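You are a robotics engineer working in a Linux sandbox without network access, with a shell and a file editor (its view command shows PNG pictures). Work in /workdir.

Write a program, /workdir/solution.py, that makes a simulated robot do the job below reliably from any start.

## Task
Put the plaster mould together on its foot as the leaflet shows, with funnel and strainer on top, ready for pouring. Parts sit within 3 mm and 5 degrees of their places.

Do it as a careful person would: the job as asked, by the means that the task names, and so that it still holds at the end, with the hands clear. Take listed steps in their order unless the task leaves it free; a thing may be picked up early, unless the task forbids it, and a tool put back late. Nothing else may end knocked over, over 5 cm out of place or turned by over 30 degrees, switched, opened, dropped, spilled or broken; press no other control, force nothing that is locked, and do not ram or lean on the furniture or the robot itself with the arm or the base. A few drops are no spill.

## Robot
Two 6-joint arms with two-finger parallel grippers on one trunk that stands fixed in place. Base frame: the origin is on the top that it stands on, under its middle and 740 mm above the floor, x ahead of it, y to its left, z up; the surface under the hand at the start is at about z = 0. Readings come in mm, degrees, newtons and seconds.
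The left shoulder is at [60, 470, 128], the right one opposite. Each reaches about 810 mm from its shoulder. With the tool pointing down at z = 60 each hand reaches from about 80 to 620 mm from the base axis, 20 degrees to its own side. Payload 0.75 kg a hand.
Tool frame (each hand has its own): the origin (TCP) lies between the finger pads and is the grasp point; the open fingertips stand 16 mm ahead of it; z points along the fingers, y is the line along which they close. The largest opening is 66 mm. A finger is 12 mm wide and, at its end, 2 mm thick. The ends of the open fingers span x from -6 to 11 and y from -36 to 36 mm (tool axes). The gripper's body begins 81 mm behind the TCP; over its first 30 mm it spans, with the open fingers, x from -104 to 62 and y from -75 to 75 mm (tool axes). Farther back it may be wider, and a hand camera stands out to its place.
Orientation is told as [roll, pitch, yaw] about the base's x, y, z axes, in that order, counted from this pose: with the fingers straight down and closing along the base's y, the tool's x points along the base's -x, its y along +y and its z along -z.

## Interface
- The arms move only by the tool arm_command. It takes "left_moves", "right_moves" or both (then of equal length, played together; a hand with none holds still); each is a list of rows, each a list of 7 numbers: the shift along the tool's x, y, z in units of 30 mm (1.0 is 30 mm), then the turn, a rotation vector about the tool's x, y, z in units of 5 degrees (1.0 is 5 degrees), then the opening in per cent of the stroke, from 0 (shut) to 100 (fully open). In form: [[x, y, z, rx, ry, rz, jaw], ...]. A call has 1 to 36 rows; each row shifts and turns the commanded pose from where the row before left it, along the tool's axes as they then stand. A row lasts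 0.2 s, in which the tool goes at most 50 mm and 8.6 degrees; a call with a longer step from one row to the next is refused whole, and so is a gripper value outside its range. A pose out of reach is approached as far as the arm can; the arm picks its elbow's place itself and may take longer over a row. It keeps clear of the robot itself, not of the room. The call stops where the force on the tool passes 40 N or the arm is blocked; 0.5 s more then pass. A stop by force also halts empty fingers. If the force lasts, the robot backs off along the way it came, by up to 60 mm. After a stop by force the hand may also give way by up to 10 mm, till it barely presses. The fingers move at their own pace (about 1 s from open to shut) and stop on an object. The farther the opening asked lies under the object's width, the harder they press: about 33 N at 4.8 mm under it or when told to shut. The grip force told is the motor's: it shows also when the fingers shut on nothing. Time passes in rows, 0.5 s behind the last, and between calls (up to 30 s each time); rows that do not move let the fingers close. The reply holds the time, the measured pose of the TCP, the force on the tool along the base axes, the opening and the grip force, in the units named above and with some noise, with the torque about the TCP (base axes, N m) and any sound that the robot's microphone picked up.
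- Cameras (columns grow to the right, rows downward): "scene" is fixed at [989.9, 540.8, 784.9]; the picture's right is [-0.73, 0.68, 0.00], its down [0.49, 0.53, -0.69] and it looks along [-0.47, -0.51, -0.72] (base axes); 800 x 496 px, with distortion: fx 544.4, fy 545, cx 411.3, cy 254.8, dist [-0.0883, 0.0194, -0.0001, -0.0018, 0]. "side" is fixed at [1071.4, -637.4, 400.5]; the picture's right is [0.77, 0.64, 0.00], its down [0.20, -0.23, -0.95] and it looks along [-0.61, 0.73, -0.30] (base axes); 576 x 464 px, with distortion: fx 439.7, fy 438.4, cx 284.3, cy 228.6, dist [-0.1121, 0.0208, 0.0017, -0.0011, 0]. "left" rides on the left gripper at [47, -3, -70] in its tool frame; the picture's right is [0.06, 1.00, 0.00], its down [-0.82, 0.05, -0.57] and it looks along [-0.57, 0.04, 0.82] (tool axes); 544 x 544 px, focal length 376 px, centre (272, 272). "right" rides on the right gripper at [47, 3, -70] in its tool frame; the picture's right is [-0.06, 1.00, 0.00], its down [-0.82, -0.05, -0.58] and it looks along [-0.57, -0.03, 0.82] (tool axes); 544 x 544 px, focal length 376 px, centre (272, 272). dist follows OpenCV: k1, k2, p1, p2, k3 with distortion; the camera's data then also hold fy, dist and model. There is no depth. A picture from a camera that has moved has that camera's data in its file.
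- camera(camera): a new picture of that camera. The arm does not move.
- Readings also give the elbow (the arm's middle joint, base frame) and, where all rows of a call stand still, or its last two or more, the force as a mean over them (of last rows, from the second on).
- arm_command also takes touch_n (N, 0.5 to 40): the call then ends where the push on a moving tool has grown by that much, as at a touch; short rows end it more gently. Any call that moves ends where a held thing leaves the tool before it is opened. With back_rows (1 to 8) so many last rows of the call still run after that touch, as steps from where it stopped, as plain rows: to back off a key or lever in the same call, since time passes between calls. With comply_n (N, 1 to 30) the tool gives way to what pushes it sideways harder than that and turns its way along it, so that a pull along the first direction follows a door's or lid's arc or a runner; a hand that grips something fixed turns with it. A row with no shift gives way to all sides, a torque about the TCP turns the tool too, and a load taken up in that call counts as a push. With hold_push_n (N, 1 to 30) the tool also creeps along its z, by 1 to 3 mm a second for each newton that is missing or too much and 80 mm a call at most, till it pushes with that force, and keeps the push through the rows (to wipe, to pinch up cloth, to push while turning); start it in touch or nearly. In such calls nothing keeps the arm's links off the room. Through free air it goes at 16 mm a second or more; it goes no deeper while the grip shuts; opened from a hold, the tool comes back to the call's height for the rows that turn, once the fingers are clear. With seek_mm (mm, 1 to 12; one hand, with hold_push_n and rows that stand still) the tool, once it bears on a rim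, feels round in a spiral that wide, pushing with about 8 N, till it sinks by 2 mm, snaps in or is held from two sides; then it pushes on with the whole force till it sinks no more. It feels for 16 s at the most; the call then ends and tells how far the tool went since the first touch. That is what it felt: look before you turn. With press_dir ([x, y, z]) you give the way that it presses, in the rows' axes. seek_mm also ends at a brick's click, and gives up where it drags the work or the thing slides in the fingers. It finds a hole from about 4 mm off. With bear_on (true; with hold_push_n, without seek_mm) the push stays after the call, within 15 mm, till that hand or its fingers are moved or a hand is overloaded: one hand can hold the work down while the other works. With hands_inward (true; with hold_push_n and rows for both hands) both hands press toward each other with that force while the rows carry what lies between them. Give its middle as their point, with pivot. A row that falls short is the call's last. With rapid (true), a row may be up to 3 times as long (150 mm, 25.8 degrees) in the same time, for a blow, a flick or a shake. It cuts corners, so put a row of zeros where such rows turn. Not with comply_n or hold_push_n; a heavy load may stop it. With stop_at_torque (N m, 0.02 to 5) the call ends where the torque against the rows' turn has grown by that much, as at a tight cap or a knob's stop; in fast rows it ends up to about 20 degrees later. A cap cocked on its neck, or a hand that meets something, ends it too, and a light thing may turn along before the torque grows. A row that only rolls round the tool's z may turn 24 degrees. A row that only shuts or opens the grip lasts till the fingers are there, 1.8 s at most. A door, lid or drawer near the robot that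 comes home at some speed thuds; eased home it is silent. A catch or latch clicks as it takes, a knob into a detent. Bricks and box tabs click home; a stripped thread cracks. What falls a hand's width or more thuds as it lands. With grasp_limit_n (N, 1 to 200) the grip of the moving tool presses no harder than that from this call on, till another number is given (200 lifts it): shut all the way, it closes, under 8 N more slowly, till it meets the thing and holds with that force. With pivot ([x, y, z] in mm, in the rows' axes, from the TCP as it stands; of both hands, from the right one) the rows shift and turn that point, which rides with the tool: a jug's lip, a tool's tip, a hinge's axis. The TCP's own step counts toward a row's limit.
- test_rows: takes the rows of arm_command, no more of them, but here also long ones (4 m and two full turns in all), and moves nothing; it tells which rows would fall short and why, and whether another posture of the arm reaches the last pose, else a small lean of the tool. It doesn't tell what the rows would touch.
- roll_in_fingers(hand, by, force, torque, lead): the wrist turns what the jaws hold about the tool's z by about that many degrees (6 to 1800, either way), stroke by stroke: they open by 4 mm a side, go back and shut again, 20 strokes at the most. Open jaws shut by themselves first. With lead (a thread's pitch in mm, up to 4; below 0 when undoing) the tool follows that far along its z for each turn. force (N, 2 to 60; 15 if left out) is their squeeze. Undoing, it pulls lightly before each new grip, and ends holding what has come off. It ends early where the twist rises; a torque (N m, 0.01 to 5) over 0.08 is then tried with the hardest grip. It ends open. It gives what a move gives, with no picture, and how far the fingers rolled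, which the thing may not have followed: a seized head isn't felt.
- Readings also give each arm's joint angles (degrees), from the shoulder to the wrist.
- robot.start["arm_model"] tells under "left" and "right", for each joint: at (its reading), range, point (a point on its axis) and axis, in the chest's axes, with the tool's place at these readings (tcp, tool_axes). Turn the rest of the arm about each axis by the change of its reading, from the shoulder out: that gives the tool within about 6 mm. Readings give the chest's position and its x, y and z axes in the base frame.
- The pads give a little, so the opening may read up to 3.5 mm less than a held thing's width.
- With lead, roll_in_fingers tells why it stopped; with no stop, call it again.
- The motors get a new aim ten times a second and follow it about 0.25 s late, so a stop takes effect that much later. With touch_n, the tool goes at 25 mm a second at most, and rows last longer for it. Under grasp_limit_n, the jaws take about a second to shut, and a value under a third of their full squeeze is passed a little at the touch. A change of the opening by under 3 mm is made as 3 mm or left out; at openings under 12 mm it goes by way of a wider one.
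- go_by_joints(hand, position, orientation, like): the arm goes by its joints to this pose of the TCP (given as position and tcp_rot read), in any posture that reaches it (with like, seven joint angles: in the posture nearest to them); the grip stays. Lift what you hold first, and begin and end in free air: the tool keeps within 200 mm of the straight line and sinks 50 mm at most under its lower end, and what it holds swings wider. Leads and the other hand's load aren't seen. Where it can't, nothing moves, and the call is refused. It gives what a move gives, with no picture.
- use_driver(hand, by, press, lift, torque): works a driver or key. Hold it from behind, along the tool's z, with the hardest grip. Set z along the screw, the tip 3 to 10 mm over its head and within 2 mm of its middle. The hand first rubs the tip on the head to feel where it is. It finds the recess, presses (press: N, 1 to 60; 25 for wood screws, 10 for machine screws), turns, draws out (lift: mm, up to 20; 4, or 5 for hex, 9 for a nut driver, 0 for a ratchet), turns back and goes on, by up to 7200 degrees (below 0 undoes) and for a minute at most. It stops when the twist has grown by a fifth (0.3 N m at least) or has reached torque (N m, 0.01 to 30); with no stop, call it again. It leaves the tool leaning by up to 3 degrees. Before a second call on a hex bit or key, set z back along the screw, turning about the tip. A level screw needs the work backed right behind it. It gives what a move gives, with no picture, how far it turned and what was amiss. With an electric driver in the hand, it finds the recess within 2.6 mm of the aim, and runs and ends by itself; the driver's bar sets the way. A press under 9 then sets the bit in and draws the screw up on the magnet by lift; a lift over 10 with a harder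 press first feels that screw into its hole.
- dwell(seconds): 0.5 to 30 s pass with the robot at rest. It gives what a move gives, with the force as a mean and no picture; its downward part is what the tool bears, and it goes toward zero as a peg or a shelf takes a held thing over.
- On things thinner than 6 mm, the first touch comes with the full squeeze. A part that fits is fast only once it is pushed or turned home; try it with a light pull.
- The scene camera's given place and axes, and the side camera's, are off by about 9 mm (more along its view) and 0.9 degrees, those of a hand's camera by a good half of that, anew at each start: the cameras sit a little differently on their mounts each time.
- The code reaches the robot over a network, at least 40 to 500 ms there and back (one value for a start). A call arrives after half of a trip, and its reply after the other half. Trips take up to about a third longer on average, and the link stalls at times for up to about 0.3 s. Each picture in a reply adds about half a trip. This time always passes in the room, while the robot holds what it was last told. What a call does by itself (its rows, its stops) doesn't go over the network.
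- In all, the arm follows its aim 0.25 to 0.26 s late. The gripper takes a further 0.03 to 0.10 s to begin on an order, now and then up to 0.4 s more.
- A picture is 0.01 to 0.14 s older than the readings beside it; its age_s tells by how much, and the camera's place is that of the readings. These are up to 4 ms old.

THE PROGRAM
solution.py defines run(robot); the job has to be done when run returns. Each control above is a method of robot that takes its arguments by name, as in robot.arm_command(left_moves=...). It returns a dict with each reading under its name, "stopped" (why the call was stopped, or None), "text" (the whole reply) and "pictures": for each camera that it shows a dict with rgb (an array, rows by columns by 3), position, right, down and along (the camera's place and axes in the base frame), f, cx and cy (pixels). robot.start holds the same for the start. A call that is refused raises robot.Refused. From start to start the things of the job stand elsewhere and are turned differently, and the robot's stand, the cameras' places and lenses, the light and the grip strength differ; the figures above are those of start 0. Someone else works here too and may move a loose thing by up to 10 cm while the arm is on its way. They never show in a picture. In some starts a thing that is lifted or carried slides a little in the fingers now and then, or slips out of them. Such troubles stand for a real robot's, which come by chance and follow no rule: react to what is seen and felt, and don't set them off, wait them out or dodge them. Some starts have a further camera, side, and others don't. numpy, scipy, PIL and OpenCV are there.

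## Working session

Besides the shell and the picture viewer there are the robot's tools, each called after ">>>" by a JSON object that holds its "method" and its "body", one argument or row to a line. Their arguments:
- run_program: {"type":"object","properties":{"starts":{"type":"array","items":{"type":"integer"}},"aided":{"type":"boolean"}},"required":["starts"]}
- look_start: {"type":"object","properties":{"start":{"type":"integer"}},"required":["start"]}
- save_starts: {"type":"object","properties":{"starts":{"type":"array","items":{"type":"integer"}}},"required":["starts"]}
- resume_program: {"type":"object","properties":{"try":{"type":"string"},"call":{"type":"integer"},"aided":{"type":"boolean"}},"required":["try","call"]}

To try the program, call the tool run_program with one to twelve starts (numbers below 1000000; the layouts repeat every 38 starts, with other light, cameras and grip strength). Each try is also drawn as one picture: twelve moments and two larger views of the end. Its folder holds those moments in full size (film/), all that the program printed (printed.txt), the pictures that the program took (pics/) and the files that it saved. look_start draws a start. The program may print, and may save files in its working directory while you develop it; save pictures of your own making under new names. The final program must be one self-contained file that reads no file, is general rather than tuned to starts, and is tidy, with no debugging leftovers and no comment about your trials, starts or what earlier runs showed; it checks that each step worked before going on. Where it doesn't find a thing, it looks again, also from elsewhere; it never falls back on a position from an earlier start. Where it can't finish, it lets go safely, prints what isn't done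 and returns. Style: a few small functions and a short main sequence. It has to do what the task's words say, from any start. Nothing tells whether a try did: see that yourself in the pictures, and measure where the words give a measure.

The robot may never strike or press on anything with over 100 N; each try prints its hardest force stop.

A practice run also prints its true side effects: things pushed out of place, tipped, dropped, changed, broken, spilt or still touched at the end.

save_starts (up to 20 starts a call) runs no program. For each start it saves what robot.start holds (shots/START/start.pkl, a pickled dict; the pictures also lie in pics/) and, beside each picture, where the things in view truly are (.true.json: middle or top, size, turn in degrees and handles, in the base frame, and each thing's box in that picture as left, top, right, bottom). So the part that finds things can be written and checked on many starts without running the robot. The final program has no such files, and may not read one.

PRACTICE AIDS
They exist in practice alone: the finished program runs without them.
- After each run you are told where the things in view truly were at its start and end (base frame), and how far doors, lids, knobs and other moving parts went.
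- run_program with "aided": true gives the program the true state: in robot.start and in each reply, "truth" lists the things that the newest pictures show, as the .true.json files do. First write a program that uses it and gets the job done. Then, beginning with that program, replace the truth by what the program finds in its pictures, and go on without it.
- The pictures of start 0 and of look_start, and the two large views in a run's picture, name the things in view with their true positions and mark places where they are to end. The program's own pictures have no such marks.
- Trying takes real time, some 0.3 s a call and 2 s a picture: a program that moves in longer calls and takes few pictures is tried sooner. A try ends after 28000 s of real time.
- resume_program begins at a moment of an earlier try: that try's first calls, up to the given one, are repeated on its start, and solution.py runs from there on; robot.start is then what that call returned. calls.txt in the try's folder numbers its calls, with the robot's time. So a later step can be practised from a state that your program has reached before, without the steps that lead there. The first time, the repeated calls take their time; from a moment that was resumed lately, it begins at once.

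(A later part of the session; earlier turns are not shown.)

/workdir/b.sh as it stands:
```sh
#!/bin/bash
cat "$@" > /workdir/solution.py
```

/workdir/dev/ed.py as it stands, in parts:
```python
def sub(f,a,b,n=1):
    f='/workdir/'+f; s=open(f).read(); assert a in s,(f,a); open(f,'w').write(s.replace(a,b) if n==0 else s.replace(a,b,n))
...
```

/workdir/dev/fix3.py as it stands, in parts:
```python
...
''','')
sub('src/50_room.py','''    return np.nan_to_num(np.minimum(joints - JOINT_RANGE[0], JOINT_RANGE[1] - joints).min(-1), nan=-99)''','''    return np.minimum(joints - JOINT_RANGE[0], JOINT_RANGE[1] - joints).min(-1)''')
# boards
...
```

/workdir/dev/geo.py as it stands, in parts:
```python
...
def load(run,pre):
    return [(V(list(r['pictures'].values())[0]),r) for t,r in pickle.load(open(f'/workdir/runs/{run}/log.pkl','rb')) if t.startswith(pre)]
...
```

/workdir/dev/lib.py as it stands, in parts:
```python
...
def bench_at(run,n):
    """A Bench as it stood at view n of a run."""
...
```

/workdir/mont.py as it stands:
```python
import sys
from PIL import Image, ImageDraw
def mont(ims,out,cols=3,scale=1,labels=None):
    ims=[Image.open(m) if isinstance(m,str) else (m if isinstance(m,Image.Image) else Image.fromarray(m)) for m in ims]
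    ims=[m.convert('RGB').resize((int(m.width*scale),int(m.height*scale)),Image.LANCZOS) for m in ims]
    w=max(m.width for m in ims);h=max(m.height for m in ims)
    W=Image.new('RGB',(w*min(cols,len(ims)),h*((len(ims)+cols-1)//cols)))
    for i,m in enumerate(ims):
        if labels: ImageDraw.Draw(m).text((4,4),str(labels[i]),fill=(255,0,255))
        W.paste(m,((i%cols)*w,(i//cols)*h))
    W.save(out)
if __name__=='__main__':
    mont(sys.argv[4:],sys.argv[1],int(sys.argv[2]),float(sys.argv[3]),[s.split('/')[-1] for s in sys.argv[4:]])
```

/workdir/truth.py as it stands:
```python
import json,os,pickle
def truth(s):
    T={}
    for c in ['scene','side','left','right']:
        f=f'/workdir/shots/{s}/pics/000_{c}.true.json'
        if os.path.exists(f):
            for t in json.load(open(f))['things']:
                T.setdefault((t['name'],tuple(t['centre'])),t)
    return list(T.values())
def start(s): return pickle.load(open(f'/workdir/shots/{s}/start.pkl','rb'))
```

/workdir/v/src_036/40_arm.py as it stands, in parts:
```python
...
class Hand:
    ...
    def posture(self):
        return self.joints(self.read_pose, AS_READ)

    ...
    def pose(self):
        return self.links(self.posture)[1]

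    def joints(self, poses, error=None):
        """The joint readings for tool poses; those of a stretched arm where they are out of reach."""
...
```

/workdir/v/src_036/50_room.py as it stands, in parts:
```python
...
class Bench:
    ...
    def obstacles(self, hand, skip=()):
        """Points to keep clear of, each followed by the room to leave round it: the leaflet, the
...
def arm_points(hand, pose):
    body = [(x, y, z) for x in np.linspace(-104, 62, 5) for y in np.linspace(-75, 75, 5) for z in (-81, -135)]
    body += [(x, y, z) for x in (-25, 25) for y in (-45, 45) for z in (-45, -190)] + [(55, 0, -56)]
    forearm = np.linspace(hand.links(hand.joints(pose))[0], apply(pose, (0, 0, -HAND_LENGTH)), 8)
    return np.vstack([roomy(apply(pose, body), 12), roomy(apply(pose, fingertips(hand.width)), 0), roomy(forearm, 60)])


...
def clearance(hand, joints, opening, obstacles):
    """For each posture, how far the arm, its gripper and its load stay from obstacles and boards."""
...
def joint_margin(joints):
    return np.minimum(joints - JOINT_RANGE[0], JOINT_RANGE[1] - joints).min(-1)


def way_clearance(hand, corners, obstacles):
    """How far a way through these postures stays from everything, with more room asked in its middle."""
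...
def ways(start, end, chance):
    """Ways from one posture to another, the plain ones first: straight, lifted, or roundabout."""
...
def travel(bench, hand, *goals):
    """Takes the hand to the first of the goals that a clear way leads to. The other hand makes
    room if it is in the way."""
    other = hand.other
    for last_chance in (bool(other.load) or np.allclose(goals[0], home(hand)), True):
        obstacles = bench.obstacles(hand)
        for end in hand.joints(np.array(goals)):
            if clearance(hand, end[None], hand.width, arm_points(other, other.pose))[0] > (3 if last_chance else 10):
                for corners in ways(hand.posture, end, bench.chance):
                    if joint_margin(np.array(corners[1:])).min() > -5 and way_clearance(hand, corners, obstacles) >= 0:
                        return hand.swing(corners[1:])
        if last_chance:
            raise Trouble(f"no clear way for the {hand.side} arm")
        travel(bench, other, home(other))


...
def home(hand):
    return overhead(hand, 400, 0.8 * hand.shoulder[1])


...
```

```bash
cd /workdir && cat src/40_arm.py; cat dev/dbg.py | head -150
```

```text
# ---------------------------------------------------------------- the arms

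UPPER_ARM, FOREARM, HAND_LENGTH = 305.94, 300.0, 199.8
ELBOW_BEND = np.array([0, 11.31, -11.31, 0, 0, 0])
JOINT_RANGE = np.array([[-100, -75, 36, -165, 12, -168], [100, 66, 160, 165, 121, 168]])
FRICTION_LEAD = np.array([[-0.12, -1.3, -0.25, -0.2, -0.4, -0.05], [0.15, 0.35, 0.35, 0.05, -0.1, 0.1]])
MOST_TRIM, MOST_SAG = np.array([[0.5, 2.2, 3.0, 1.0, 1.8, 1.0], [0.7, 2.4, 2.0, 1.6, 1.6, 1.6]])
ARM_DOUBT = doubt(0.8, 0.8, 0.8, 3, 3, 2, 8, 8, 4)
MOUNT_DOUBT = doubt(1.2, 1.2, 1.2, 0.3, 0.3, 0.3)
CAMERA_MOUNTS = {"left": make_pose(rotation((-28.09, -26.45, 83.63)), (47.22, -2.81, -69.89)),
                 "right": make_pose(rotation((-26.89, -28.54, 90.22)), (47.47, 2.78, -69.43))}
FULL_OPENING = 66.0
AS_READ = np.zeros(9)


class Trouble(Exception):
    """A step did not work."""


def euler(order, angles):
    turns = Rotation.from_euler(order, angles.reshape(-1, len(order)), degrees=True)
    return turns.as_matrix().reshape(*angles.shape[:-1], 3, 3)


def spread(start, end, count):
    """So many poses along the straight way from start to end, slow at both ends."""
    step = step_between(start, end, start[:3, 3])
    return np.array([nudged(start, share * step, start[:3, 3]) for share in eased(count)])


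def eased(count):
    return np.sin(np.linspace(0, np.pi / 2, count + 1)[1:]) ** 2


class Hand:
    """One arm with its gripper and camera. Poses are true ones: the readings, corrected by the
    arm's error (six joint offsets and a shift of its base), which is learnt from the pictures."""

    def __init__(self, robot, side):
        self.robot, self.side, self.reading = robot, side, robot.start
        self.shoulder = np.add(robot.start["arm_model"][side]["point"][1], robot.start["chest position"])
        self.aim, self.error, self.doubt = self.read_pose, AS_READ, ARM_DOUBT
        self.sag, self.trim = np.zeros(6), np.zeros(6)
        self.opening, self.load, self.grip, self.grasp = FULL_OPENING, None, None, None
        self.last_view, self.other = View(robot.start["pictures"][side]), None
        self.mount = fit_mount(self.last_view, CAMERA_MOUNTS[side], self.width)[0]

    @property
    def width(self):
        return self.reading[self.side + "_width"]

    @property
    def read_pose(self):
        axes = euler("xyz", np.array(self.reading[self.side + "_tcp_rot"])) * [-1, 1, -1]
        return make_pose(axes, self.reading[self.side + "_position"])

    @property
    def posture(self):
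        return self.joints(self.read_pose, AS_READ)

    @property
    def pose(self):
        return self.links(self.posture)[1]

    def joints(self, poses, error=None):
        """The joint readings for tool poses; those of a stretched arm where they are out of reach."""
        error = self.error if error is None else error
        x, y, z = np.moveaxis(poses[..., :3, 3] - HAND_LENGTH * poses[..., :3, 2] - self.shoulder - error[6:], -1, 0)
        swivel, slant = np.arctan2(y, x), np.arctan2(np.hypot(x, y), z)
        reach = np.sqrt(x * x + y * y + z * z).clip(10, UPPER_ARM + FOREARM - 5.5)
        upper = slant - np.arccos((UPPER_ARM ** 2 + reach ** 2 - FOREARM ** 2) / (2 * UPPER_ARM * reach))
        fore = slant + np.arccos((FOREARM ** 2 + reach ** 2 - UPPER_ARM ** 2) / (2 * FOREARM * reach))
        x, y, z = np.moveaxis(poses[..., :3, :3], (-2, -1), (0, 1))
        x, y = x * np.cos(swivel) + y * np.sin(swivel), y * np.cos(swivel) - x * np.sin(swivel)
        x, z = x * np.cos(fore) - z * np.sin(fore), z * np.cos(fore) + x * np.sin(fore)
        wrist = np.arctan2(y[2], x[2]), np.arccos(z[2].clip(-1, 1)), np.arctan2(z[1], -z[0])
        return np.degrees(np.stack([swivel, upper, fore - upper, *wrist], -1)) - ELBOW_BEND - error[:6]

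    def links(self, joints, error=None):
        """The elbow's places and the tool's poses for joint readings."""
        error = self.error if error is None else error
        joints = joints + error[:6] + ELBOW_BEND
        upper = euler("ZY", joints[..., :2])
        fore, elbow = upper @ euler("Y", joints[..., 2:3]), self.shoulder + error[6:] + UPPER_ARM * upper[..., 2]
        poses = np.zeros((*joints.shape[:-1], 4, 4)) + np.eye(4)
        poses[..., :3, :3] = fore @ euler("ZYZ", joints[..., 3:])
        poses[..., :3, 3] = elbow + FOREARM * fore[..., 2] + HAND_LENGTH * poses[..., :3, 2]
        return elbow, poses

    def send(self, aims):
        """Commands these poses, one a row. The way to the first takes more rows if it is long."""
        lead = step_between(self.aim, aims[0], self.aim[:3, 3])
        aims = np.vstack([spread(self.aim, aims[0], int(max(norm(lead[:3]) / 28, norm(lead[3:]) / 5)) + 1), aims[1:]])
        steps = inv(np.array([self.aim, *aims[:-1]])) @ aims
        jaw = 100 * min(self.opening, FULL_OPENING) / FULL_OPENING
        rows = [[*(step[:3, 3] / 30).tolist(), *(rotation_vector(step) / 5).tolist(), float(jaw)] for step in steps]
        for first in range(0, len(rows), 36):
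            self.reading = self.robot.arm_command(**{self.side + "_moves": rows[first:first + 36]})
            self.aim = self.read_pose if self.reading["stopped"] else aims[first:first + 36][-1]
            if self.load:
                self.load.pose = self.pose @ inv(self.grasp)
            if self.reading["stopped"]:
                raise Trouble(self.reading["stopped"].split(";")[0])

    def follow(self, path, free=True):
        """Goes through these postures, each command leading by what friction would hold back.
        What a move in free air falls short by is trimmed out of the next one."""
        side, aims = np.full(6, 0.5), []
        for before, joints in zip([self.posture, *path], path):
            side = np.clip(side + (joints - before) / 0.2, 0, 1)
            aims.append(joints + self.sag + self.trim + FRICTION_LEAD[0] * (1 - side) + FRICTION_LEAD[1] * side)
        self.send(self.links(np.array(aims), AS_READ)[1])
        if free and norm((self.links(path[-1])[1] - self.pose)[:3, 3]) > 35:
            self.aim = self.read_pose
            raise Trouble(f"the {self.side} arm falls short")
        self.trim = np.clip(self.trim + 0.4 * free * (path[-1] - self.posture).clip(-1, 1), -MOST_TRIM, MOST_TRIM)

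    def swing(self, corners):
        """Goes by its joints through these postures. At the end, in free air, the trim tells how the arm sags."""
        path = [self.posture]
        for corner in corners:
            poses = self.links(np.linspace(path[-1], corner, 11))[1]
            steps = np.array([step_between(a, b, a[:3, 3]) for a, b in zip(poses, poses[1:])])
            count = int(10 * max(norm(steps[:, :3], axis=1).max() / 20, norm(steps[:, 3:], axis=1).max() / 4.5)) + 3
            path += list(path[-1] + (corner - path[-1]) * eased(count)[:, None])
        self.follow(np.array(path[1:]))
        self.sag = np.clip(self.sag + self.trim + 0.25 * (path[-1] - self.posture).clip(-2, 2), -MOST_SAG, MOST_SAG)
        self.trim = np.zeros(6)

    def slide(self, goal, pace=10.0, free=True):
        """Goes straight to the goal, by about pace mm a row."""
        step = step_between(self.pose, goal, self.pose[:3, 3])
        count = int(max(norm(step[:3]) / pace, norm(step[3:]) / 3)) + 3
        self.follow(self.joints(spread(self.pose, goal, count)), free)

    def settle(self, goal, within=1.4):
        """Goes to a goal in free air, and again if it fell a little short."""
        for attempt in range(3):
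            self.slide(goal)
            if not within < norm((goal - self.pose)[:3, 3] * [1, 1, 0.45]) < (7 if attempt else np.inf):
                break

    def set_opening(self, opening):
        self.opening = opening
        self.send(np.array([self.aim] * 7))

    def view(self):
        """A new picture, with the place of its camera as far as the arm's error is known."""
        view = View(self.robot.camera(camera=self.side)["pictures"][self.side])
        posture = self.joints(view.pose @ inv(CAMERA_MOUNTS[self.side]), AS_READ)
        view.pose = view.expected = self.links(posture)[1] @ self.mount
        variants = [self.links(posture, self.error + step)[1] @ self.mount for step in np.eye(9) / 10]
        view.slope = 10 * np.array([step_between(view.pose, variant, view.pivot) for variant in variants]).T
        view.doubt = view.slope @ self.doubt @ view.slope.T + MOUNT_DOUBT
        view.blockers = [Thing(Gripper(self.width, 1.5), inv(self.mount)),
                         Thing(Gripper(self.other.width, 3), inv(view.pose) @ self.other.pose)]
        self.last_view = view
        return view

    def learn(self, view):
        """Corrects the arm's error by a view that was fitted to things of known pose."""
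        gain = self.doubt @ view.slope.T @ inv(view.doubt)
        self.error = self.error + gain @ step_between(view.expected, view.pose, view.expected[:3, 3])
        self.doubt = self.doubt - gain @ (view.doubt - view.doubt_left[:6, :6]) @ gain.T + 0.004 * ARM_DOUBT




# ================= development hooks (not part of the final program)
import pickle, time, traceback, os
np.set_printoptions(suppress=True, precision=1, linewidth=220)
DBG = dict(n=0, truth=[], bench=None, log=[])
_SH={'mould foot':(FOOT,(0,0,15),0),'mould wall':(WALL,(12.6,25.2,45),60),'mould hoop':(HOOP,(0,0,9),0),'pouring collar':(COLLAR,(0,0,15.25),0),'slip funnel':(FUNNEL,(0,0,32),0),'slip strainer':(STRAINER,(26,0,10.5),0)}
def _now(): return max(h.reading['time'] for h in DBG['bench'].hands) if DBG['bench'] else 0
_F=open('dbg.txt','w')
def _say(*a): print('%5.0f'%_now(), *a, file=_F, flush=True)
def _p(T): return '%s yaw %.1f tilt %.1f'%(T[:3,3], bearing(T[:,0]), tilt_of(T))
def _shot(view, things, tag):
    k=1.5; im=cv2.resize(view.rgb,None,fx=k,fy=k,interpolation=cv2.INTER_CUBIC)
    for t in things:
        for q in view.project(apply(t.pose,visible_edges(view,t,DBG['bench'].things)[:,:3]))*k+0.25:
            cv2.circle(im,tuple(np.round(q*16).astype(int).tolist()),12,(0,255,0),-1,cv2.LINE_AA,4)
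    cv2.imwrite('d%03d_%s.jpg'%(view.number,tag),im[...,::-1],[1,88])
def _hook(name, after=None, before=None, owner=None):
    old = getattr(owner,name) if owner else globals()[name]
    def new(*a, **k):
        if before: before(*a, **k)
        r = old(*a, **k)
        if after: after(r, *a, **k)
        return r
    setattr(owner,name,new) if owner else globals().__setitem__(name,new)
class _Spy:
    def __init__(s, robot): s._r=robot; s.start=robot.start; s.Refused=robot.Refused; s.calls=0
    def __getattr__(s, name):
        def call(**k):
            r=getattr(s._r,name)(**k); s.calls+=1; DBG['calls']=s.calls
            if 'truth' in r: DBG['truth']=r['truth']
            if r.get('stopped'): _say('STOPPED',name,r['stopped'])
            for l in r.get('text','').split('\n'):
                if 'sound' in l or 'heard' in l: _say('SOUND',l)
            if name=='camera': DBG['pic']=r['pictures'][k['camera']]
            return r
        return call
def _view(v,hand):
    DBG['n']+=1; v.number=DBG['n']
    DBG['log'].append(dict(n=v.number,call=DBG['calls'],side=hand.side,pose=v.pose,posture=hand.posture,error=hand.error,mount=hand.mount,doubt=v.doubt,truth=DBG['truth'],meta={k:x for k,x in DBG['pic'].items() if k!='rgb'},
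        blockers=[(b.shape.width,b.shape.margin,b.pose) for b in v.blockers],things=[(t.shape.name,t.pose,t in DBG['bench'].built,t is hand.load,t is hand.other.load) for t in DBG['bench'].things]))
def _truth(thing):
    c=[t for t in DBG['truth'] if t['name'] in _SH and _SH[t['name']][0] is thing.shape]
    if not c: return ''
    sh,mid,y=_SH[c[0]['name']]; p=apply(thing.pose@turn('z',-y),mid); t=min(c,key=lambda t:norm(t['centre']-p))
    f=[t for t in DBG['truth'] if t['name']=='mould foot']; b=DBG['bench'].built
    o=np.subtract(f[0]['centre'],b[0].pivot) if f and b else 0
    return 'est-true %s yaw %.1f truetilt %s'%(p+o-t['centre'], wrap(bearing(thing.pose[:,0])-y-t['yaw'],sh.spin) if sh.spin else 0, t['tilt'])
_hook('__init__',lambda r,b,robot: DBG.update(bench=b),owner=Bench)
_hook('view',_view,owner=Hand)
_hook('survey_view',lambda v,b,h:(_shot(h.last_view,b.things,'survey'),_say('survey',h.last_view.number,h.side,h.error,[t.shape.name for t in b.things])))
_hook('survey',lambda r,b,*a,**k:DBG['n']>DBG['n0'] and [_say('   ',t.shape.name,_p(t.pose),'%.2f'%t.score,_truth(t)) for t in b.things if t not in b.built[1:]],lambda *a,**k:DBG.update(n0=DBG['n']))
def _sight(r,b,v,t,reach,*a,**k):
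    _shot(v,[t],'sight'); _say(' sight',v.number,t.shape.name,'%.2f'%t.score,'moved',step_between(DBG['was'],t.pose,t.pivot),_truth(t))
_hook('sight',_sight,lambda b,v,t,*a,**k: DBG.update(was=t.pose))
def _locate(v,b,h,reach,*a,**k):
    if reach>8: _shot(v,b.built,'locate'); _say(' locate',v.number,h.side,h.error,[round(t.score,2) for t in b.built])
_hook('locate',_locate)
_hook('drag',lambda r,b,t,ro:_say('SHOVE from',t.pivot,bearing(t.pose[:3,2]),step_between(ro.path[0],ro.path[-1],t.pivot)))
_hook('plan',lambda r,b,t,*a,**k:_say('PLAN none',t.shape.name,_p(t.pose)) if not r.hand else _say('PLAN',t.shape.name,r.kind,r.hand.side,'cost %.2f'%r.cost,'grip','az %.0f'%bearing(r.grip.pose[:3,3]),'lean %.0f'%(180-tilt_of(r.grip.pose)),'goal',_p(r.path[-1]),'call',DBG.get('calls')))
_hook('measure',lambda r,b,u:[(_shot(h.last_view,b.built+u,'both'),_say('   both',[round(t.score,2) for t in b.built+u],h.load.seen,_truth(h.load))) for h in b.hands if h.load])
_hook('set_opening',lambda r,h,o:_say(' jaw',h.side,'%.0f'%o,'->',h.width),owner=Hand)
_hook('watch',lambda r,b,h,*a,**k:_say('   at',(inv(b.built[0].pose)@h.load.pose)[:3,3],'yaw %.1f tilt %.1f'%(bearing(h.load.pose[:,0]),tilt_of(h.load.pose)),'w',h.width,'trim',h.trim+h.sag))
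_hook('misplaced',lambda r,b,*a,**k:[_shot(h.last_view,b.built,'measure') for h in b.hands]+[_say('  built',t.shape.name,_p(inv(b.built[0].pose)@t.pose),'%.2f'%t.score,t.seen,_truth(t),'WRONG'*(t in r)) for t in b.built[1:]])
_hook('__init__',lambda r,e,*a:_say('TROUBLE',*a,'call',DBG.get('calls')),owner=Trouble)
def _follow(r,h,path,**k):
    q=np.array(h.reading[h.side+'_joint angles']); e=h.pose[:3,3]-h.links(path[-1])[1][:3,3]
    DBG['moves'].append(dict(call=DBG['calls'],side=h.side,path=path,q0=DBG['q0'],got=h.joints(h.pose),q=q,aim=h.aim,read=h.read_pose,trim=h.trim,sag=h.sag,error=h.error,F=h.reading[h.side+'_contact_force'],load=h.load and h.load.shape.name))
    if DBG.get('verbose'): _say('      mv',DBG['calls'],h.side[0],len(path),'dq',path[-1]-DBG['q0'],'miss q',h.joints(h.pose)-path[-1],'xyz',e,'q',path[-1])
DBG['moves']=[]; DBG['verbose']=0
_hook('follow',lambda r,h,p,*a,**k:_follow(r,h,p),lambda h,*a,**k: DBG.update(q0=h.joints(h.pose)),owner=Hand)
_hook('recover',None,lambda b,t: isinstance(t,Trouble) or _say('TROUBLE Error',''.join(traceback.format_exception(t))))
_run=run
def run(robot):
    t0=time.process_time()
    try: _run(_Spy(robot))
    except Exception: _say(traceback.format_exc()); print(traceback.format_exc()[-400:])
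    pickle.dump(DBG['log'],open('log.pkl','wb')); pickle.dump(DBG['moves'],open('moves.pkl','wb')); _say('END cpu %.0f'%(time.process_time()-t0),'views',DBG['n'])
```

```bash
cd /workdir/dev && cat > t60.py <<'EOF'
from lib import *
run,n=sys.argv[1],int(sys.argv[2])
b=bench_at(run,n); L,R=b.hands
for h in b.hands:
    print(h.side,h.posture,h.pose[:3,3],h.width,h.load and h.load.shape.name)
h={'l':L,'r':R}[sys.argv[3]]
ob=b.obstacles(h)
print('clear now',clearance(h,h.posture[None],h.width,ob), 'vs arm',clearance(h,h.posture[None],h.width,arm_points(h.other,h.other.pose)))
end=h.joints(home(h)); print('home',end,clearance(h,end[None],h.width,ob))
w=[(way_clearance(h,c,ob),joint_margin(np.array(c[1:])).min()) for c in ways(h.posture,end,b.chance)]
print(np.array(w)[:31].T.round(0)); print(max(w))
EOF
python t60.py 037_start232 36 r; python t60.py 037_start232 39 r
```

```text
left [-54.51  37.23  61.94 -24.21  55.78  41.75] [362.57 -79.37 108.69] 33 wall
right [  28.71   49.45   59.92   45.61  103.06 -119.37] [ 400.96 -131.45   61.54] 66.1 None
clear now [2.13] vs arm [2.13]
home [  26.1   -19.82  100.11  -18.31   67.3  -155.67] [121.1]
[[-40. -35. -35. -38. -40. -39. -39. -34. -34. -38. -41. -41. -39. -38. -34. -37. -40. -40. -39. -33. -33. -37. -40. -40. -38. -33. -33. -37. -40. -40. -39.]
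 [ 12.  12.  12.  12.  12.  12.  12.  12.  12.  12.  12.  12.  12.  12.  12.  12.  12.  12.  12.  12.  12.  12.  12.  12.  12.  12.  12.  12.   7.  12.   7.]]
(np.float64(-27.711756067101728), np.float64(-6.346262042476411))
left [-61.2   40.65  45.71  11.89  67.47 -35.  ] [402.59 -74.63 160.72] 33 wall
right [  25.5    53.25   47.63   45.75  111.43 -115.35] [ 433.33 -150.44   86.61] 66.1 None
clear now [21.46] vs arm [48.68]
home [  26.1   -19.82  100.11  -18.31   67.3  -155.67] [120.76]
[[-36. -30. -31. -34. -35. -35. -36. -22. -27. -32. -33. -33. -35. -21. -21. -31. -31. -31. -34. -21. -20. -29. -33. -31. -34. -27. -27. -29. -39. -39. -35.]
 [ 12.  10.  10.  12.  12.  12.  12.  10.  10.  12.  12.  12.  12.  10.  10.  12.  12.  12.  12.  10.  10.  12.  12.  12.  12.  10.  10.  12.   7.  12.   7.]]
(np.float64(2.893606064453607), np.float64(-10.530161340125005))
```

```bash
cd /workdir && for d in runs/0[23]*; do n=$(grep -c "no clear way" $d/printed.txt 2>/dev/null); [ "${n:-0}" -gt 0 ] && echo "$d $n $(ls $d/dbg.txt 2>/dev/null)"; done; for r in runs/03*; do f=$r/dbg.txt; [ -f $f ] && grep -q "no clear way" $f && { echo "== $r"; grep -B4 -m1 "no clear way" $f | sed 's/  */ /g' | cut -c1-130; }; done
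```

```text
runs/026_start111 1 runs/026_start111/dbg.txt
runs/031_start204 1 runs/031_start204/dbg.txt
runs/032_start213 1 runs/032_start213/dbg.txt
runs/032_start218 4 runs/032_start218/dbg.txt
runs/032_start221 1 runs/032_start221/dbg.txt
runs/033_start335 1 
runs/037_start232 15 runs/037_start232/dbg.txt
== runs/031_start204
 413 built hoop [ 0.1 0.8 86. ] yaw 89.6 tilt 0.0 0.68 346 est-true [ 0.1 0.8 -0.1] yaw -0.4 truetilt 0 
 413 built collar [ 0.2 -0. 103.4] yaw 0.0 tilt 0.0 0.70 109 est-true [ 0.2 -0. -0.4] yaw 0.0 truetilt 0 
 413 built funnel [ 0.8 -0.2 113.7] yaw -0.0 tilt 0.1 0.82 450 est-true [-0.2 -0.2 -0.4] yaw 0.0 truetilt 0 
 413 PLAN strainer table left cost 3.07 grip az 0 lean 0 goal [342.7 82.7 0. ] yaw 45.0 tilt 0.0 call 186
 422 TROUBLE no clear way for the left arm call 187
== runs/032_start213
 820 sight 109 strainer 0.75 moved [-0.3 -0.1 -0. -0.2 -0.1 0. ] est-true [ 2.7 0.7 -0.8] yaw 0.1 truetilt 0
 824 jaw left 0 -> 12.0
 826 sight 110 strainer 0.79 moved [-0.3 -0.7 1. 0. 0.1 0.1] est-true [ 1.7 0.6 -1.2] yaw -0.9 truetilt 1
 826 PLAN strainer seat left cost 0.00 grip az 0 lean 36 goal [466.1 -19.9 167. ] yaw 90.0 tilt 0.0 call 285
 834 TROUBLE no clear way for the left arm call 286
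== runs/032_start218
 228 sight 21 wall 0.72 moved [-0.2 -0.4 0.3 -0.8 0.6 -0.1] est-true [-0.8 2.8 -1.3] yaw -0.4 truetilt 0
 232 jaw right 0 -> 31.4
 234 sight 22 wall 0.73 moved [-1.3 1. 1.1 2. 1.2 0.1] est-true [-1.5 1.4 -1. ] yaw 0.2 truetilt 3
 234 PLAN wall seat right cost 0.10 grip az 10 lean 24 goal [460.5 -11.2 20. ] yaw 120.0 tilt 0.0 call 71
 234 TROUBLE no clear way for the left arm call 71
== runs/032_start221
 219 sight 24 wall 0.80 moved [ 0.1 -0.6 -0.3 -0.8 0. -0. ] est-true [2.5 3.3 0.9] yaw 1.2 truetilt 0
 222 jaw right 0 -> 31.2
 223 sight 25 wall 0.82 moved [ 0.7 -1. 0.1 1.1 -0.7 0.1] est-true [2.9 3.1 0.9] yaw 0.8 truetilt 0
 223 PLAN wall seat right cost 0.00 grip az 10 lean 24 goal [462.3 -12. 20. ] yaw 120.0 tilt 0.0 call 77
 223 TROUBLE no clear way for the left arm call 77
== runs/037_start232
 314 sight 35 wall 0.80 moved [-0.4 -0.3 -0.2 0. 0. -0. ] est-true [ 1.3 -1.1 2.6] yaw 0.0 truetilt 0
 317 jaw left 0 -> 30.8
 319 sight 36 wall 0.81 moved [ 0.1 0.8 -0.5 -0.1 -0.1 0.7] est-true [ 1.1 -0.2 3.1] yaw 0.9 truetilt 1
 319 PLAN wall seat left cost 0.03 grip az 0 lean 30 goal [472.3 -21.3 20. ] yaw -119.4 tilt 0.0 call 115
 319 TROUBLE no clear way for the right arm call 115
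```

```bash
cd /workdir && cat src/60_look.py
```

```text
# ---------------------------------------------------------------- looking

PARTS = {FOOT: 1, WALL: 3, HOOP: 1, COLLAR: 1, FUNNEL: 1, STRAINER: 1}


class MouldAstray(Trouble):
    """The mould does not show where it should."""


class NotFound(Trouble):
    """A search of the whole table was in vain."""


def lacking(things):
    return [shape for shape, count in PARTS.items() if sum(thing.shape is shape for thing in things) < count]


def standing(thing):
    """Where a thing that stands on either end is bound to be: level, on the table or a board."""
    axis = thing.pose[:3, 2] * np.sign(thing.pose[2, 2])
    level = nudged(thing.pose, np.r_[0, 0, 0, np.degrees(np.cross(axis, UP))], thing.pivot)
    return shift(z=(0 if thing.shape is FOOT else 7) - apply(level, thing.shape.hull)[:, 2].min()) @ level


def level_by(hand, view, found):
    """Learns the hand's error from those of the things found that stand upright."""
    level = [thing for thing in found if thing.shape not in (HOOP, STRAINER) and abs(thing.pose[2, 2]) > 0.99]
    if level:
        for thing in found:
            height = 1 if thing.shape is FOOT else 4
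            thing.doubt = doubt(30, 30, height, 0.3, 0.3, 8) if thing in level else loose(thing.shape, 30)
        priors = [view.pose] + [standing(thing) if thing in level else thing.pose for thing in found]
        view.doubt_left = adjust([view], found, (3, 3, 2, 2), [view, *found], priors)
        hand.learn(view)


def survey_view(bench, hand):
    """Finds anew all loose parts that the hand has in plain view."""
    view = hand.view()
    placed = bench.built and view.shows(view.project(bench.foot.pivot), 60) and take_bearings(bench, hand, view, 45)
    mark_colours(view)
    if placed:
        bench.votes = 0.9 * bench.votes + leaflet_votes(view)
    mark_work_area(view, bench.leaflet)
    known = [thing for thing in bench.things if thing not in bench.loose]
    elusive = lacking(bench.things) if bench.setbacks > 1 else []
    guesses = [guess for shape in lacking(known) for guess in resting_things(shape, leaning=shape in elusive)]
    found = find_parts(view, guesses, known)
    if not placed:
        level_by(hand, view, found)
    bench.things = known + [old for old in bench.loose if not in_plain_view(view, old)
                            and all(norm(old.pivot - new.pivot) > 30 for new in found)]
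    for thing in sorted(found, key=lambda thing: thing.score):
        if thing.shape not in lacking(bench.things):
            alike = [old for old in bench.loose if old.shape is thing.shape]
            bench.things.remove(min(alike, key=lambda old: norm(old.pivot - thing.pivot) + 1000 * (old in found)))
        bench.things.append(thing)
    bench.spots |= bare_spots(view)
    bench.boards = board_spots(view, bench.boards)


def look_down(bench, hand, x, y):
    hand.opening = FULL_OPENING
    travel(bench, hand, *(overhead(hand, x + dx, y + dy) for dx, dy in ((0, 0), (-40, 0), (0, 50), (0, -50))))
    survey_view(bench, hand)


def find_foot(bench):
    """Finds the foot, by which both hands take their bearings from then on."""
    for x, y in [(x, y) for x in (400, 330, 480) for y in (-20, 60, -120, 160)]:
        hand = bench.hands[y < 0]
        look_down(bench, hand, x, y)
        bench.things = [thing for thing in bench.things if thing.shape is FOOT]
        if bench.things:
            bench.built = list(bench.things)
            bench.foot.pose, bench.middle = shift(*bench.foot.pose[:2, 3]), bench.foot.pose[1, 3]
            locate(bench, hand, 12)
            look_down(bench, hand.other, 400, bench.middle + 0.1 * hand.other.shoulder[1])
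            return
    raise NotFound("the foot is not to be found")


def find_mould(bench):
    """Looks for the mould from above, in case it has been moved."""
    hand = min(bench.hands, key=lambda hand: (bool(hand.load), norm(hand.shoulder - bench.foot.pivot)))
    x, y = bench.foot.pivot[:2]
    travel(bench, hand.other, home(hand.other))
    travel(bench, hand, *(overhead(hand, x - 70, y + share * hand.shoulder[1]) for share in (0.05, 0.15, 0.3)))
    view = hand.view()
    view.doubt = doubt(60, 60, 4, 0.3, 0.3, 0.3)
    if track(view, bench.built, view, 115, bench.things) < 0.4:
        raise MouldAstray("the mould is not to be found")
    for thing in bench.built:
        thing.pose = shift(*(view.expected - view.pose)[:2, 3]) @ thing.pose


def survey(bench, step):
    """Looks down from place after place while parts are missing: first near a lost one and at what
    may be it. Only for the part of the step does it search the whole table, and once that has been
    in vain, also for one that has fallen onto something."""
    stations, hints = [(400, bench.middle + y) for y in (290, -290, 420, -420, 150, -150)], []
    if bench.lost is not None:
        stations[:0] = bench.lost[:2] + [(-50, 0), (30, 0), (-110, 0), (-30, 110), (-30, -110)]
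    stations += [(x, y) for x in (330, 480) for y in (-500, -360, -220, -80, 80, 220, 360, 500)]
    for count, (x, y) in enumerate(stations):
        if not lacking(bench.things) or spares(bench, step) and count >= 4 + len(hints):
            bench.lost = None
            return
        hand = bench.hands[int(y < 0)]
        look_down(bench, hand, x, y)
        view, seat = hand.last_view, places(bench, step)[0][:3, 3]
        if bench.searched and not spares(bench, step):
            bench.things += (find_leaning(view, step.shape, bench.leaflet, bench.things)
                             or find_perched(view, step.shape, seat, bench.things))[:1]
        for hint in unexplained(view, bench.things) if bench.lost is not None and lacking(bench.things) else ():
            bench.spots -= spots_near(bench, hint, 100)
            if len(hints) < 4 and all(norm(hint - old) > 40 for old in hints):
                hints.append(hint)
                stations.insert(count + 1, hint[:2] - (60, 0))
    raise NotFound(f"no {step.shape.name} is to be found")


def spots_near(bench, place, distance):
    return {spot for spot in bench.spots if norm((place - spot)[:2]) < distance}


def spares(bench, step):
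    return [thing for thing in bench.loose if thing.shape is step.shape]


def sight(bench, view, thing, reach, lean=None):
    """Finds a thing anew in a view, up to reach mm from where it is thought to be."""
    before = thing.pose
    thing.doubt = loose(thing.shape, reach) if lean is None else doubt(reach, reach, reach, lean, lean, lean)
    if track(view, [thing], thing, reach, bench.things) < 0.45:
        thing.pose = before
        return False
    return True


def take_bearings(bench, hand, view, reach):
    """Places a view by the mould in it, and learns the hand's error from that. Tells whether it did."""
    if track(view, bench.built, view, reach, bench.things) < 0.35:
        view.pose = view.expected
        return False
    hand.learn(view)
    return True


def locate(bench, hand, reach):
    """A view from the hand, placed by the mould in it."""
    view = hand.view()
    if not take_bearings(bench, hand, view, reach):
        raise MouldAstray("the mould is not where it was")
    return view


def see_hold(bench, hand, view, reach, lean=4):
    """Corrects how the load sits in the hand by a view of it. Tells whether it was seen."""
    seen = sight(bench, view, hand.load, reach, lean) or sight(bench, view, hand.load, 30, 10)
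    hand.grasp = inv(hand.load.pose) @ hand.pose
    return seen


def measure(bench, unsettled):
    """Fits the mould's parts to the last view from each hand. All but the unsettled ones are known
    to lie level in their seats."""
    views = [hand.last_view for hand in bench.hands]
    parts = [thing for thing in bench.built[1:] if thing not in unsettled] + unsettled
    for thing in parts:
        thing.doubt = doubt(2, 2, 2, 2, 2, 2) if thing in unsettled else doubt(1.3, 1.3, 0.3, 0.2, 0.2, 1.5)
    priors = [view.pose for view in views] + [place_of(bench, thing) for thing in parts]
    adjust(views, [bench.foot, *parts], (9, 7, 5, 4, 3, 2, 2), views + parts, priors, others=bench.things)


def watch(bench, hand, reach):
    """Lets the other hand see where the hand's load truly is. The strainer has much play in its
    seat, so both hands look at that."""
    if not see_hold(bench, hand, locate(bench, hand.other, 3), reach, 3):
        raise Trouble(f"the {hand.load.shape.name} is not seen in the hand")
    if hand.load.shape is STRAINER:
        view = hand.view()
        if track(view, [*bench.built, hand.load], view, 8) > 0.35:
            measure(bench, [hand.load])
            hand.grasp = inv(hand.load.pose) @ hand.pose
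```

```bash
cd /workdir && python - <<'EOF'
import sys; sys.path.insert(0,'dev')
from ed import *
sub('src/50_room.py','''        obstacles = bench.obstacles(hand)
        for end in hand.joints(np.array(goals)):
            if clearance(hand, end[None], hand.width, arm_points(other, other.pose))[0] > (3 if last_chance else 10):
''','''        obstacles, room = bench.obstacles(hand), 3 if last_chance else 10 if hand.load else 55
        for end in hand.joints(np.array(goals)):
            if clearance(hand, end[None], hand.width, arm_points(other, other.pose))[0] > room:
''',1)
EOF
./show.sh 037_start233 0 9999 "sight\|jaw\|   at \| at \[" | awk '/INJECT/{f=1} f' | head -50; python - <<'EOF'
import pickle
L=pickle.load(open('/workdir/runs/037_start233/log.pkl','rb'))
p=None
for e in L:
    f=[t for t in e['truth'] if t['name']=='mould foot']
    if f and f[0]['centre']!=p: p=f[0]['centre']; print(e['n'],e['call'],p,f[0]['yaw'])
EOF
```

```text
 95 INJECT drop wall [433.9 -127.3 31.6] yaw 84.5 tilt 30.8 [-45.2 -96.3 69.4]
 95 TROUBLE injected: the held thing left the tool call 25
 108 survey 10 right [0.2 -0.3 0.5 -2.3 1.4 -4.2 -3.5 -0.2 -0.4] ['foot', 'funnel', 'strainer', 'hoop', 'collar', 'wall', 'wall']
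 114 survey 11 right [0.2 -0.3 0.6 -2.3 1.4 -4.4 -3.7 -0.9 -0.4] ['foot', 'funnel', 'strainer', 'hoop', 'collar', 'wall', 'wall', 'wall']
 114 foot [466.1 -22.7 0. ] yaw 0.0 tilt 0.0 0.61 est-true [0. 0. -0.1] yaw 0.0 truetilt 0
 114 funnel [455.5 214.1 73.3] yaw 180.0 tilt 179.9 0.80 est-true [-0.6 1.8 -0.8] yaw 0.0 truetilt 180
 114 strainer [302.2 304.4 4.3] yaw 121.3 tilt 11.0 0.82 est-true [1.1 6.2 -2.1] yaw -1.7 truetilt 11
 114 hoop [585.6 230.8 8.3] yaw 98.7 tilt 0.2 0.85 est-true [-0.5 -1.4 -1.8] yaw -1.3 truetilt 0
 114 collar [508.3 337.6 7.9] yaw -0.0 tilt 0.0 0.88 est-true [2.2 0.3 -1.9] yaw 0.0 truetilt 0
 114 wall [521.7 -419.7 8.8] yaw 0.9 tilt 0.1 0.70 est-true [-10.3 -2.8 -1.4] yaw -3.1 truetilt 0
 114 wall [393.4 -380.3 9.6] yaw 106.6 tilt 0.1 0.80 est-true [-6.4 5.9 -0.5] yaw -3.4 truetilt 0
 114 wall [453.2 -143.5 -12.9] yaw -152.6 tilt 86.5 0.57 est-true [-1.1 -1.8 -6.2] yaw -153.6 truetilt 90
 114 PLAN wall drag right cost 2.58 grip az -0 lean 90 goal [473.7 -145.7 -12.9] yaw 167.4 tilt 86.5 call 33
 129 TROUBLE the wall is not where it was call 36
 144 survey 13 right [0.1 -0.3 0.6 -2.3 1.4 -4.5 -3.7 -1.3 -0.4] ['foot', 'funnel', 'strainer', 'hoop', 'collar', 'wall', 'wall', 'wall']
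 144 foot [466.1 -22.7 0. ] yaw 0.0 tilt 0.0 0.57 est-true [0. 0. -0.1] yaw 0.0 truetilt 0
 144 funnel [455.5 214.1 73.3] yaw 180.0 tilt 179.9 0.80 est-true [-0.6 1.8 -0.8] yaw 0.0 truetilt 180
 144 strainer [302.2 304.4 4.3] yaw 121.3 tilt 11.0 0.82 est-true [1.1 6.2 -2.1] yaw -1.7 truetilt 11
 144 hoop [585.6 230.8 8.3] yaw 98.7 tilt 0.2 0.85 est-true [-0.5 -1.4 -1.8] yaw -1.3 truetilt 0
 144 collar [508.3 337.6 7.9] yaw -0.0 tilt 0.0 0.88 est-true [2.2 0.3 -1.9] yaw 0.0 truetilt 0
 144 wall [521.7 -419.7 8.8] yaw 0.9 tilt 0.1 0.70 est-true [-10.3 -2.8 -1.4] yaw -3.1 truetilt 0
 144 wall [393.4 -380.3 9.6] yaw 106.6 tilt 0.1 0.80 est-true [-6.4 5.9 -0.5] yaw -3.4 truetilt 0
 144 wall [456. -155.1 52.5] yaw 119.1 tilt 90.0 0.73 est-true [-3.2 -0.8 2.5] yaw 118.1 truetilt 90
 144 PLAN wall air right cost 12.29 grip az -66 lean 102 goal [470. -22.7 160. ] yaw 20.0 tilt 90.0 call 41
 177 STOPPED arm_command stopped in row 7 (right hand): the held thing left the tool; the commanded pose is now the measured one
 180 TROUBLE stopped in row 7 (right hand): the held thing left the tool call 52
 199 survey 17 right [0.1 -0.4 0.6 -2.4 1.4 -4.7 -3.7 -2. -0.3] ['foot', 'funnel', 'strainer', 'hoop', 'collar', 'wall', 'wall', 'wall']
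 199 foot [466.1 -22.7 0. ] yaw 0.0 tilt 0.0 0.58 est-true [0. 0. -0.1] yaw 0.0 truetilt 0
 199 funnel [455.5 214.1 73.3] yaw 180.0 tilt 179.9 0.80 est-true [-2.6 7.8 -0.8] yaw 0.0 truetilt 180
 199 strainer [302.2 304.4 4.3] yaw 121.3 tilt 11.0 0.82 est-true [-0.9 12.2 -2.1] yaw -1.7 truetilt 11
 199 hoop [585.6 230.8 8.3] yaw 98.7 tilt 0.2 0.85 est-true [-2.5 4.6 -1.8] yaw -1.3 truetilt 0
 199 collar [508.3 337.6 7.9] yaw -0.0 tilt 0.0 0.88 est-true [0.2 6.3 -1.9] yaw 0.0 truetilt 0
 199 wall [521.7 -419.7 8.8] yaw 0.9 tilt 0.1 0.70 est-true [-12.3 3.2 -1.4] yaw -3.1 truetilt 0
 199 wall [393.4 -380.3 9.6] yaw 106.6 tilt 0.1 0.80 est-true [-8.4 11.9 -0.5] yaw -3.4 truetilt 0
 199 wall [446.9 -144. 52.6] yaw 101.9 tilt 89.5 0.77 est-true [-4.1 -0.2 2.1] yaw 113.9 truetilt 90
 199 PLAN wall air right cost 10.40 grip az -58 lean 78 goal [470. -112.7 160. ] yaw 20.0 tilt 90.0 call 59
 235 PLAN wall air right cost 8.95 grip az -58 lean 78 goal [400. 147.3 160. ] yaw 30.0 tilt 0.0 call 71
 245 PLAN wall table left cost 3.78 grip az 3 lean 18 goal [340. -29.6 0. ] yaw 90.0 tilt 0.0 call 72
 267 PLAN wall table left cost 2.96 grip az 3 lean 18 goal [347.7 11.4 0. ] yaw 105.0 tilt 0.0 call 82
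 295 PLAN wall seat right cost 1.32 grip az -2 lean 24 goal [465.9 -22.4 20. ] yaw 120.0 tilt 0.0 call 93
 326 PLAN wall seat right cost 0.11 grip az -2 lean 24 goal [465.9 -22.4 20. ] yaw 120.0 tilt 0.0 call 106
 342 locate 31 left [-1.5 -0.2 -0.3 3.7 0.9 1.2 3.3 -23. -2.6] [0.83]
 360 built wall [1.1 0.7 20. ] yaw 120.8 tilt 0.0 0.79 531 est-true [0.2 -0. -0.1] yaw -1.2 truetilt 0 
 360 PLAN wall seat right cost 1.49 grip az 3 lean 30 goal [465.9 -23.1 20. ] yaw -119.2 tilt 0.0 call 125
 367 TROUBLE the wall is not where it was call 127
 381 survey 40 right [-0.3 -0.2 1.2 -1.5 -0.4 -5.5 -3.2 -13.8 3.1] ['foot', 'wall', 'funnel', 'strainer', 'hoop', 'collar', 'wall', 'wall']
 381 foot [466.1 -22.7 0. ] yaw 0.0 tilt 0.0 0.78 est-true [0. 0. -0.1] yaw 0.0 truetilt 0
 381 funnel [455.5 214.1 73.3] yaw 180.0 tilt 179.9 0.80 est-true [-2.6 12.8 -0.8] yaw 0.0 truetilt 180
 381 strainer [302.2 304.4 4.3] yaw 121.3 tilt 11.0 0.82 est-true [-0.9 17.2 -2.1] yaw -1.7 truetilt 11
 381 hoop [585.6 230.8 8.3] yaw 98.7 tilt 0.2 0.85 est-true [-2.5 9.6 -1.8] yaw -1.3 truetilt 0
1 3 [470.0, -10.0, 15.0] 90.0
17 59 [468.0, -4.0, 15.0] 91.0
21 71 [468.0, 1.0, 15.0] 92.0
```

```bash
cd /workdir && ./b.sh src/[1-9]*.py && python dev/unused.py; awk 'length>120' solution.py | wc -l; python -c "import ast;ast.parse(open('solution.py').read())"; rm -rf v/src_038; cp -r src v/src_038
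```

```text
once ['run']
undefined set()
long adjust 34
long plan 28
0
```

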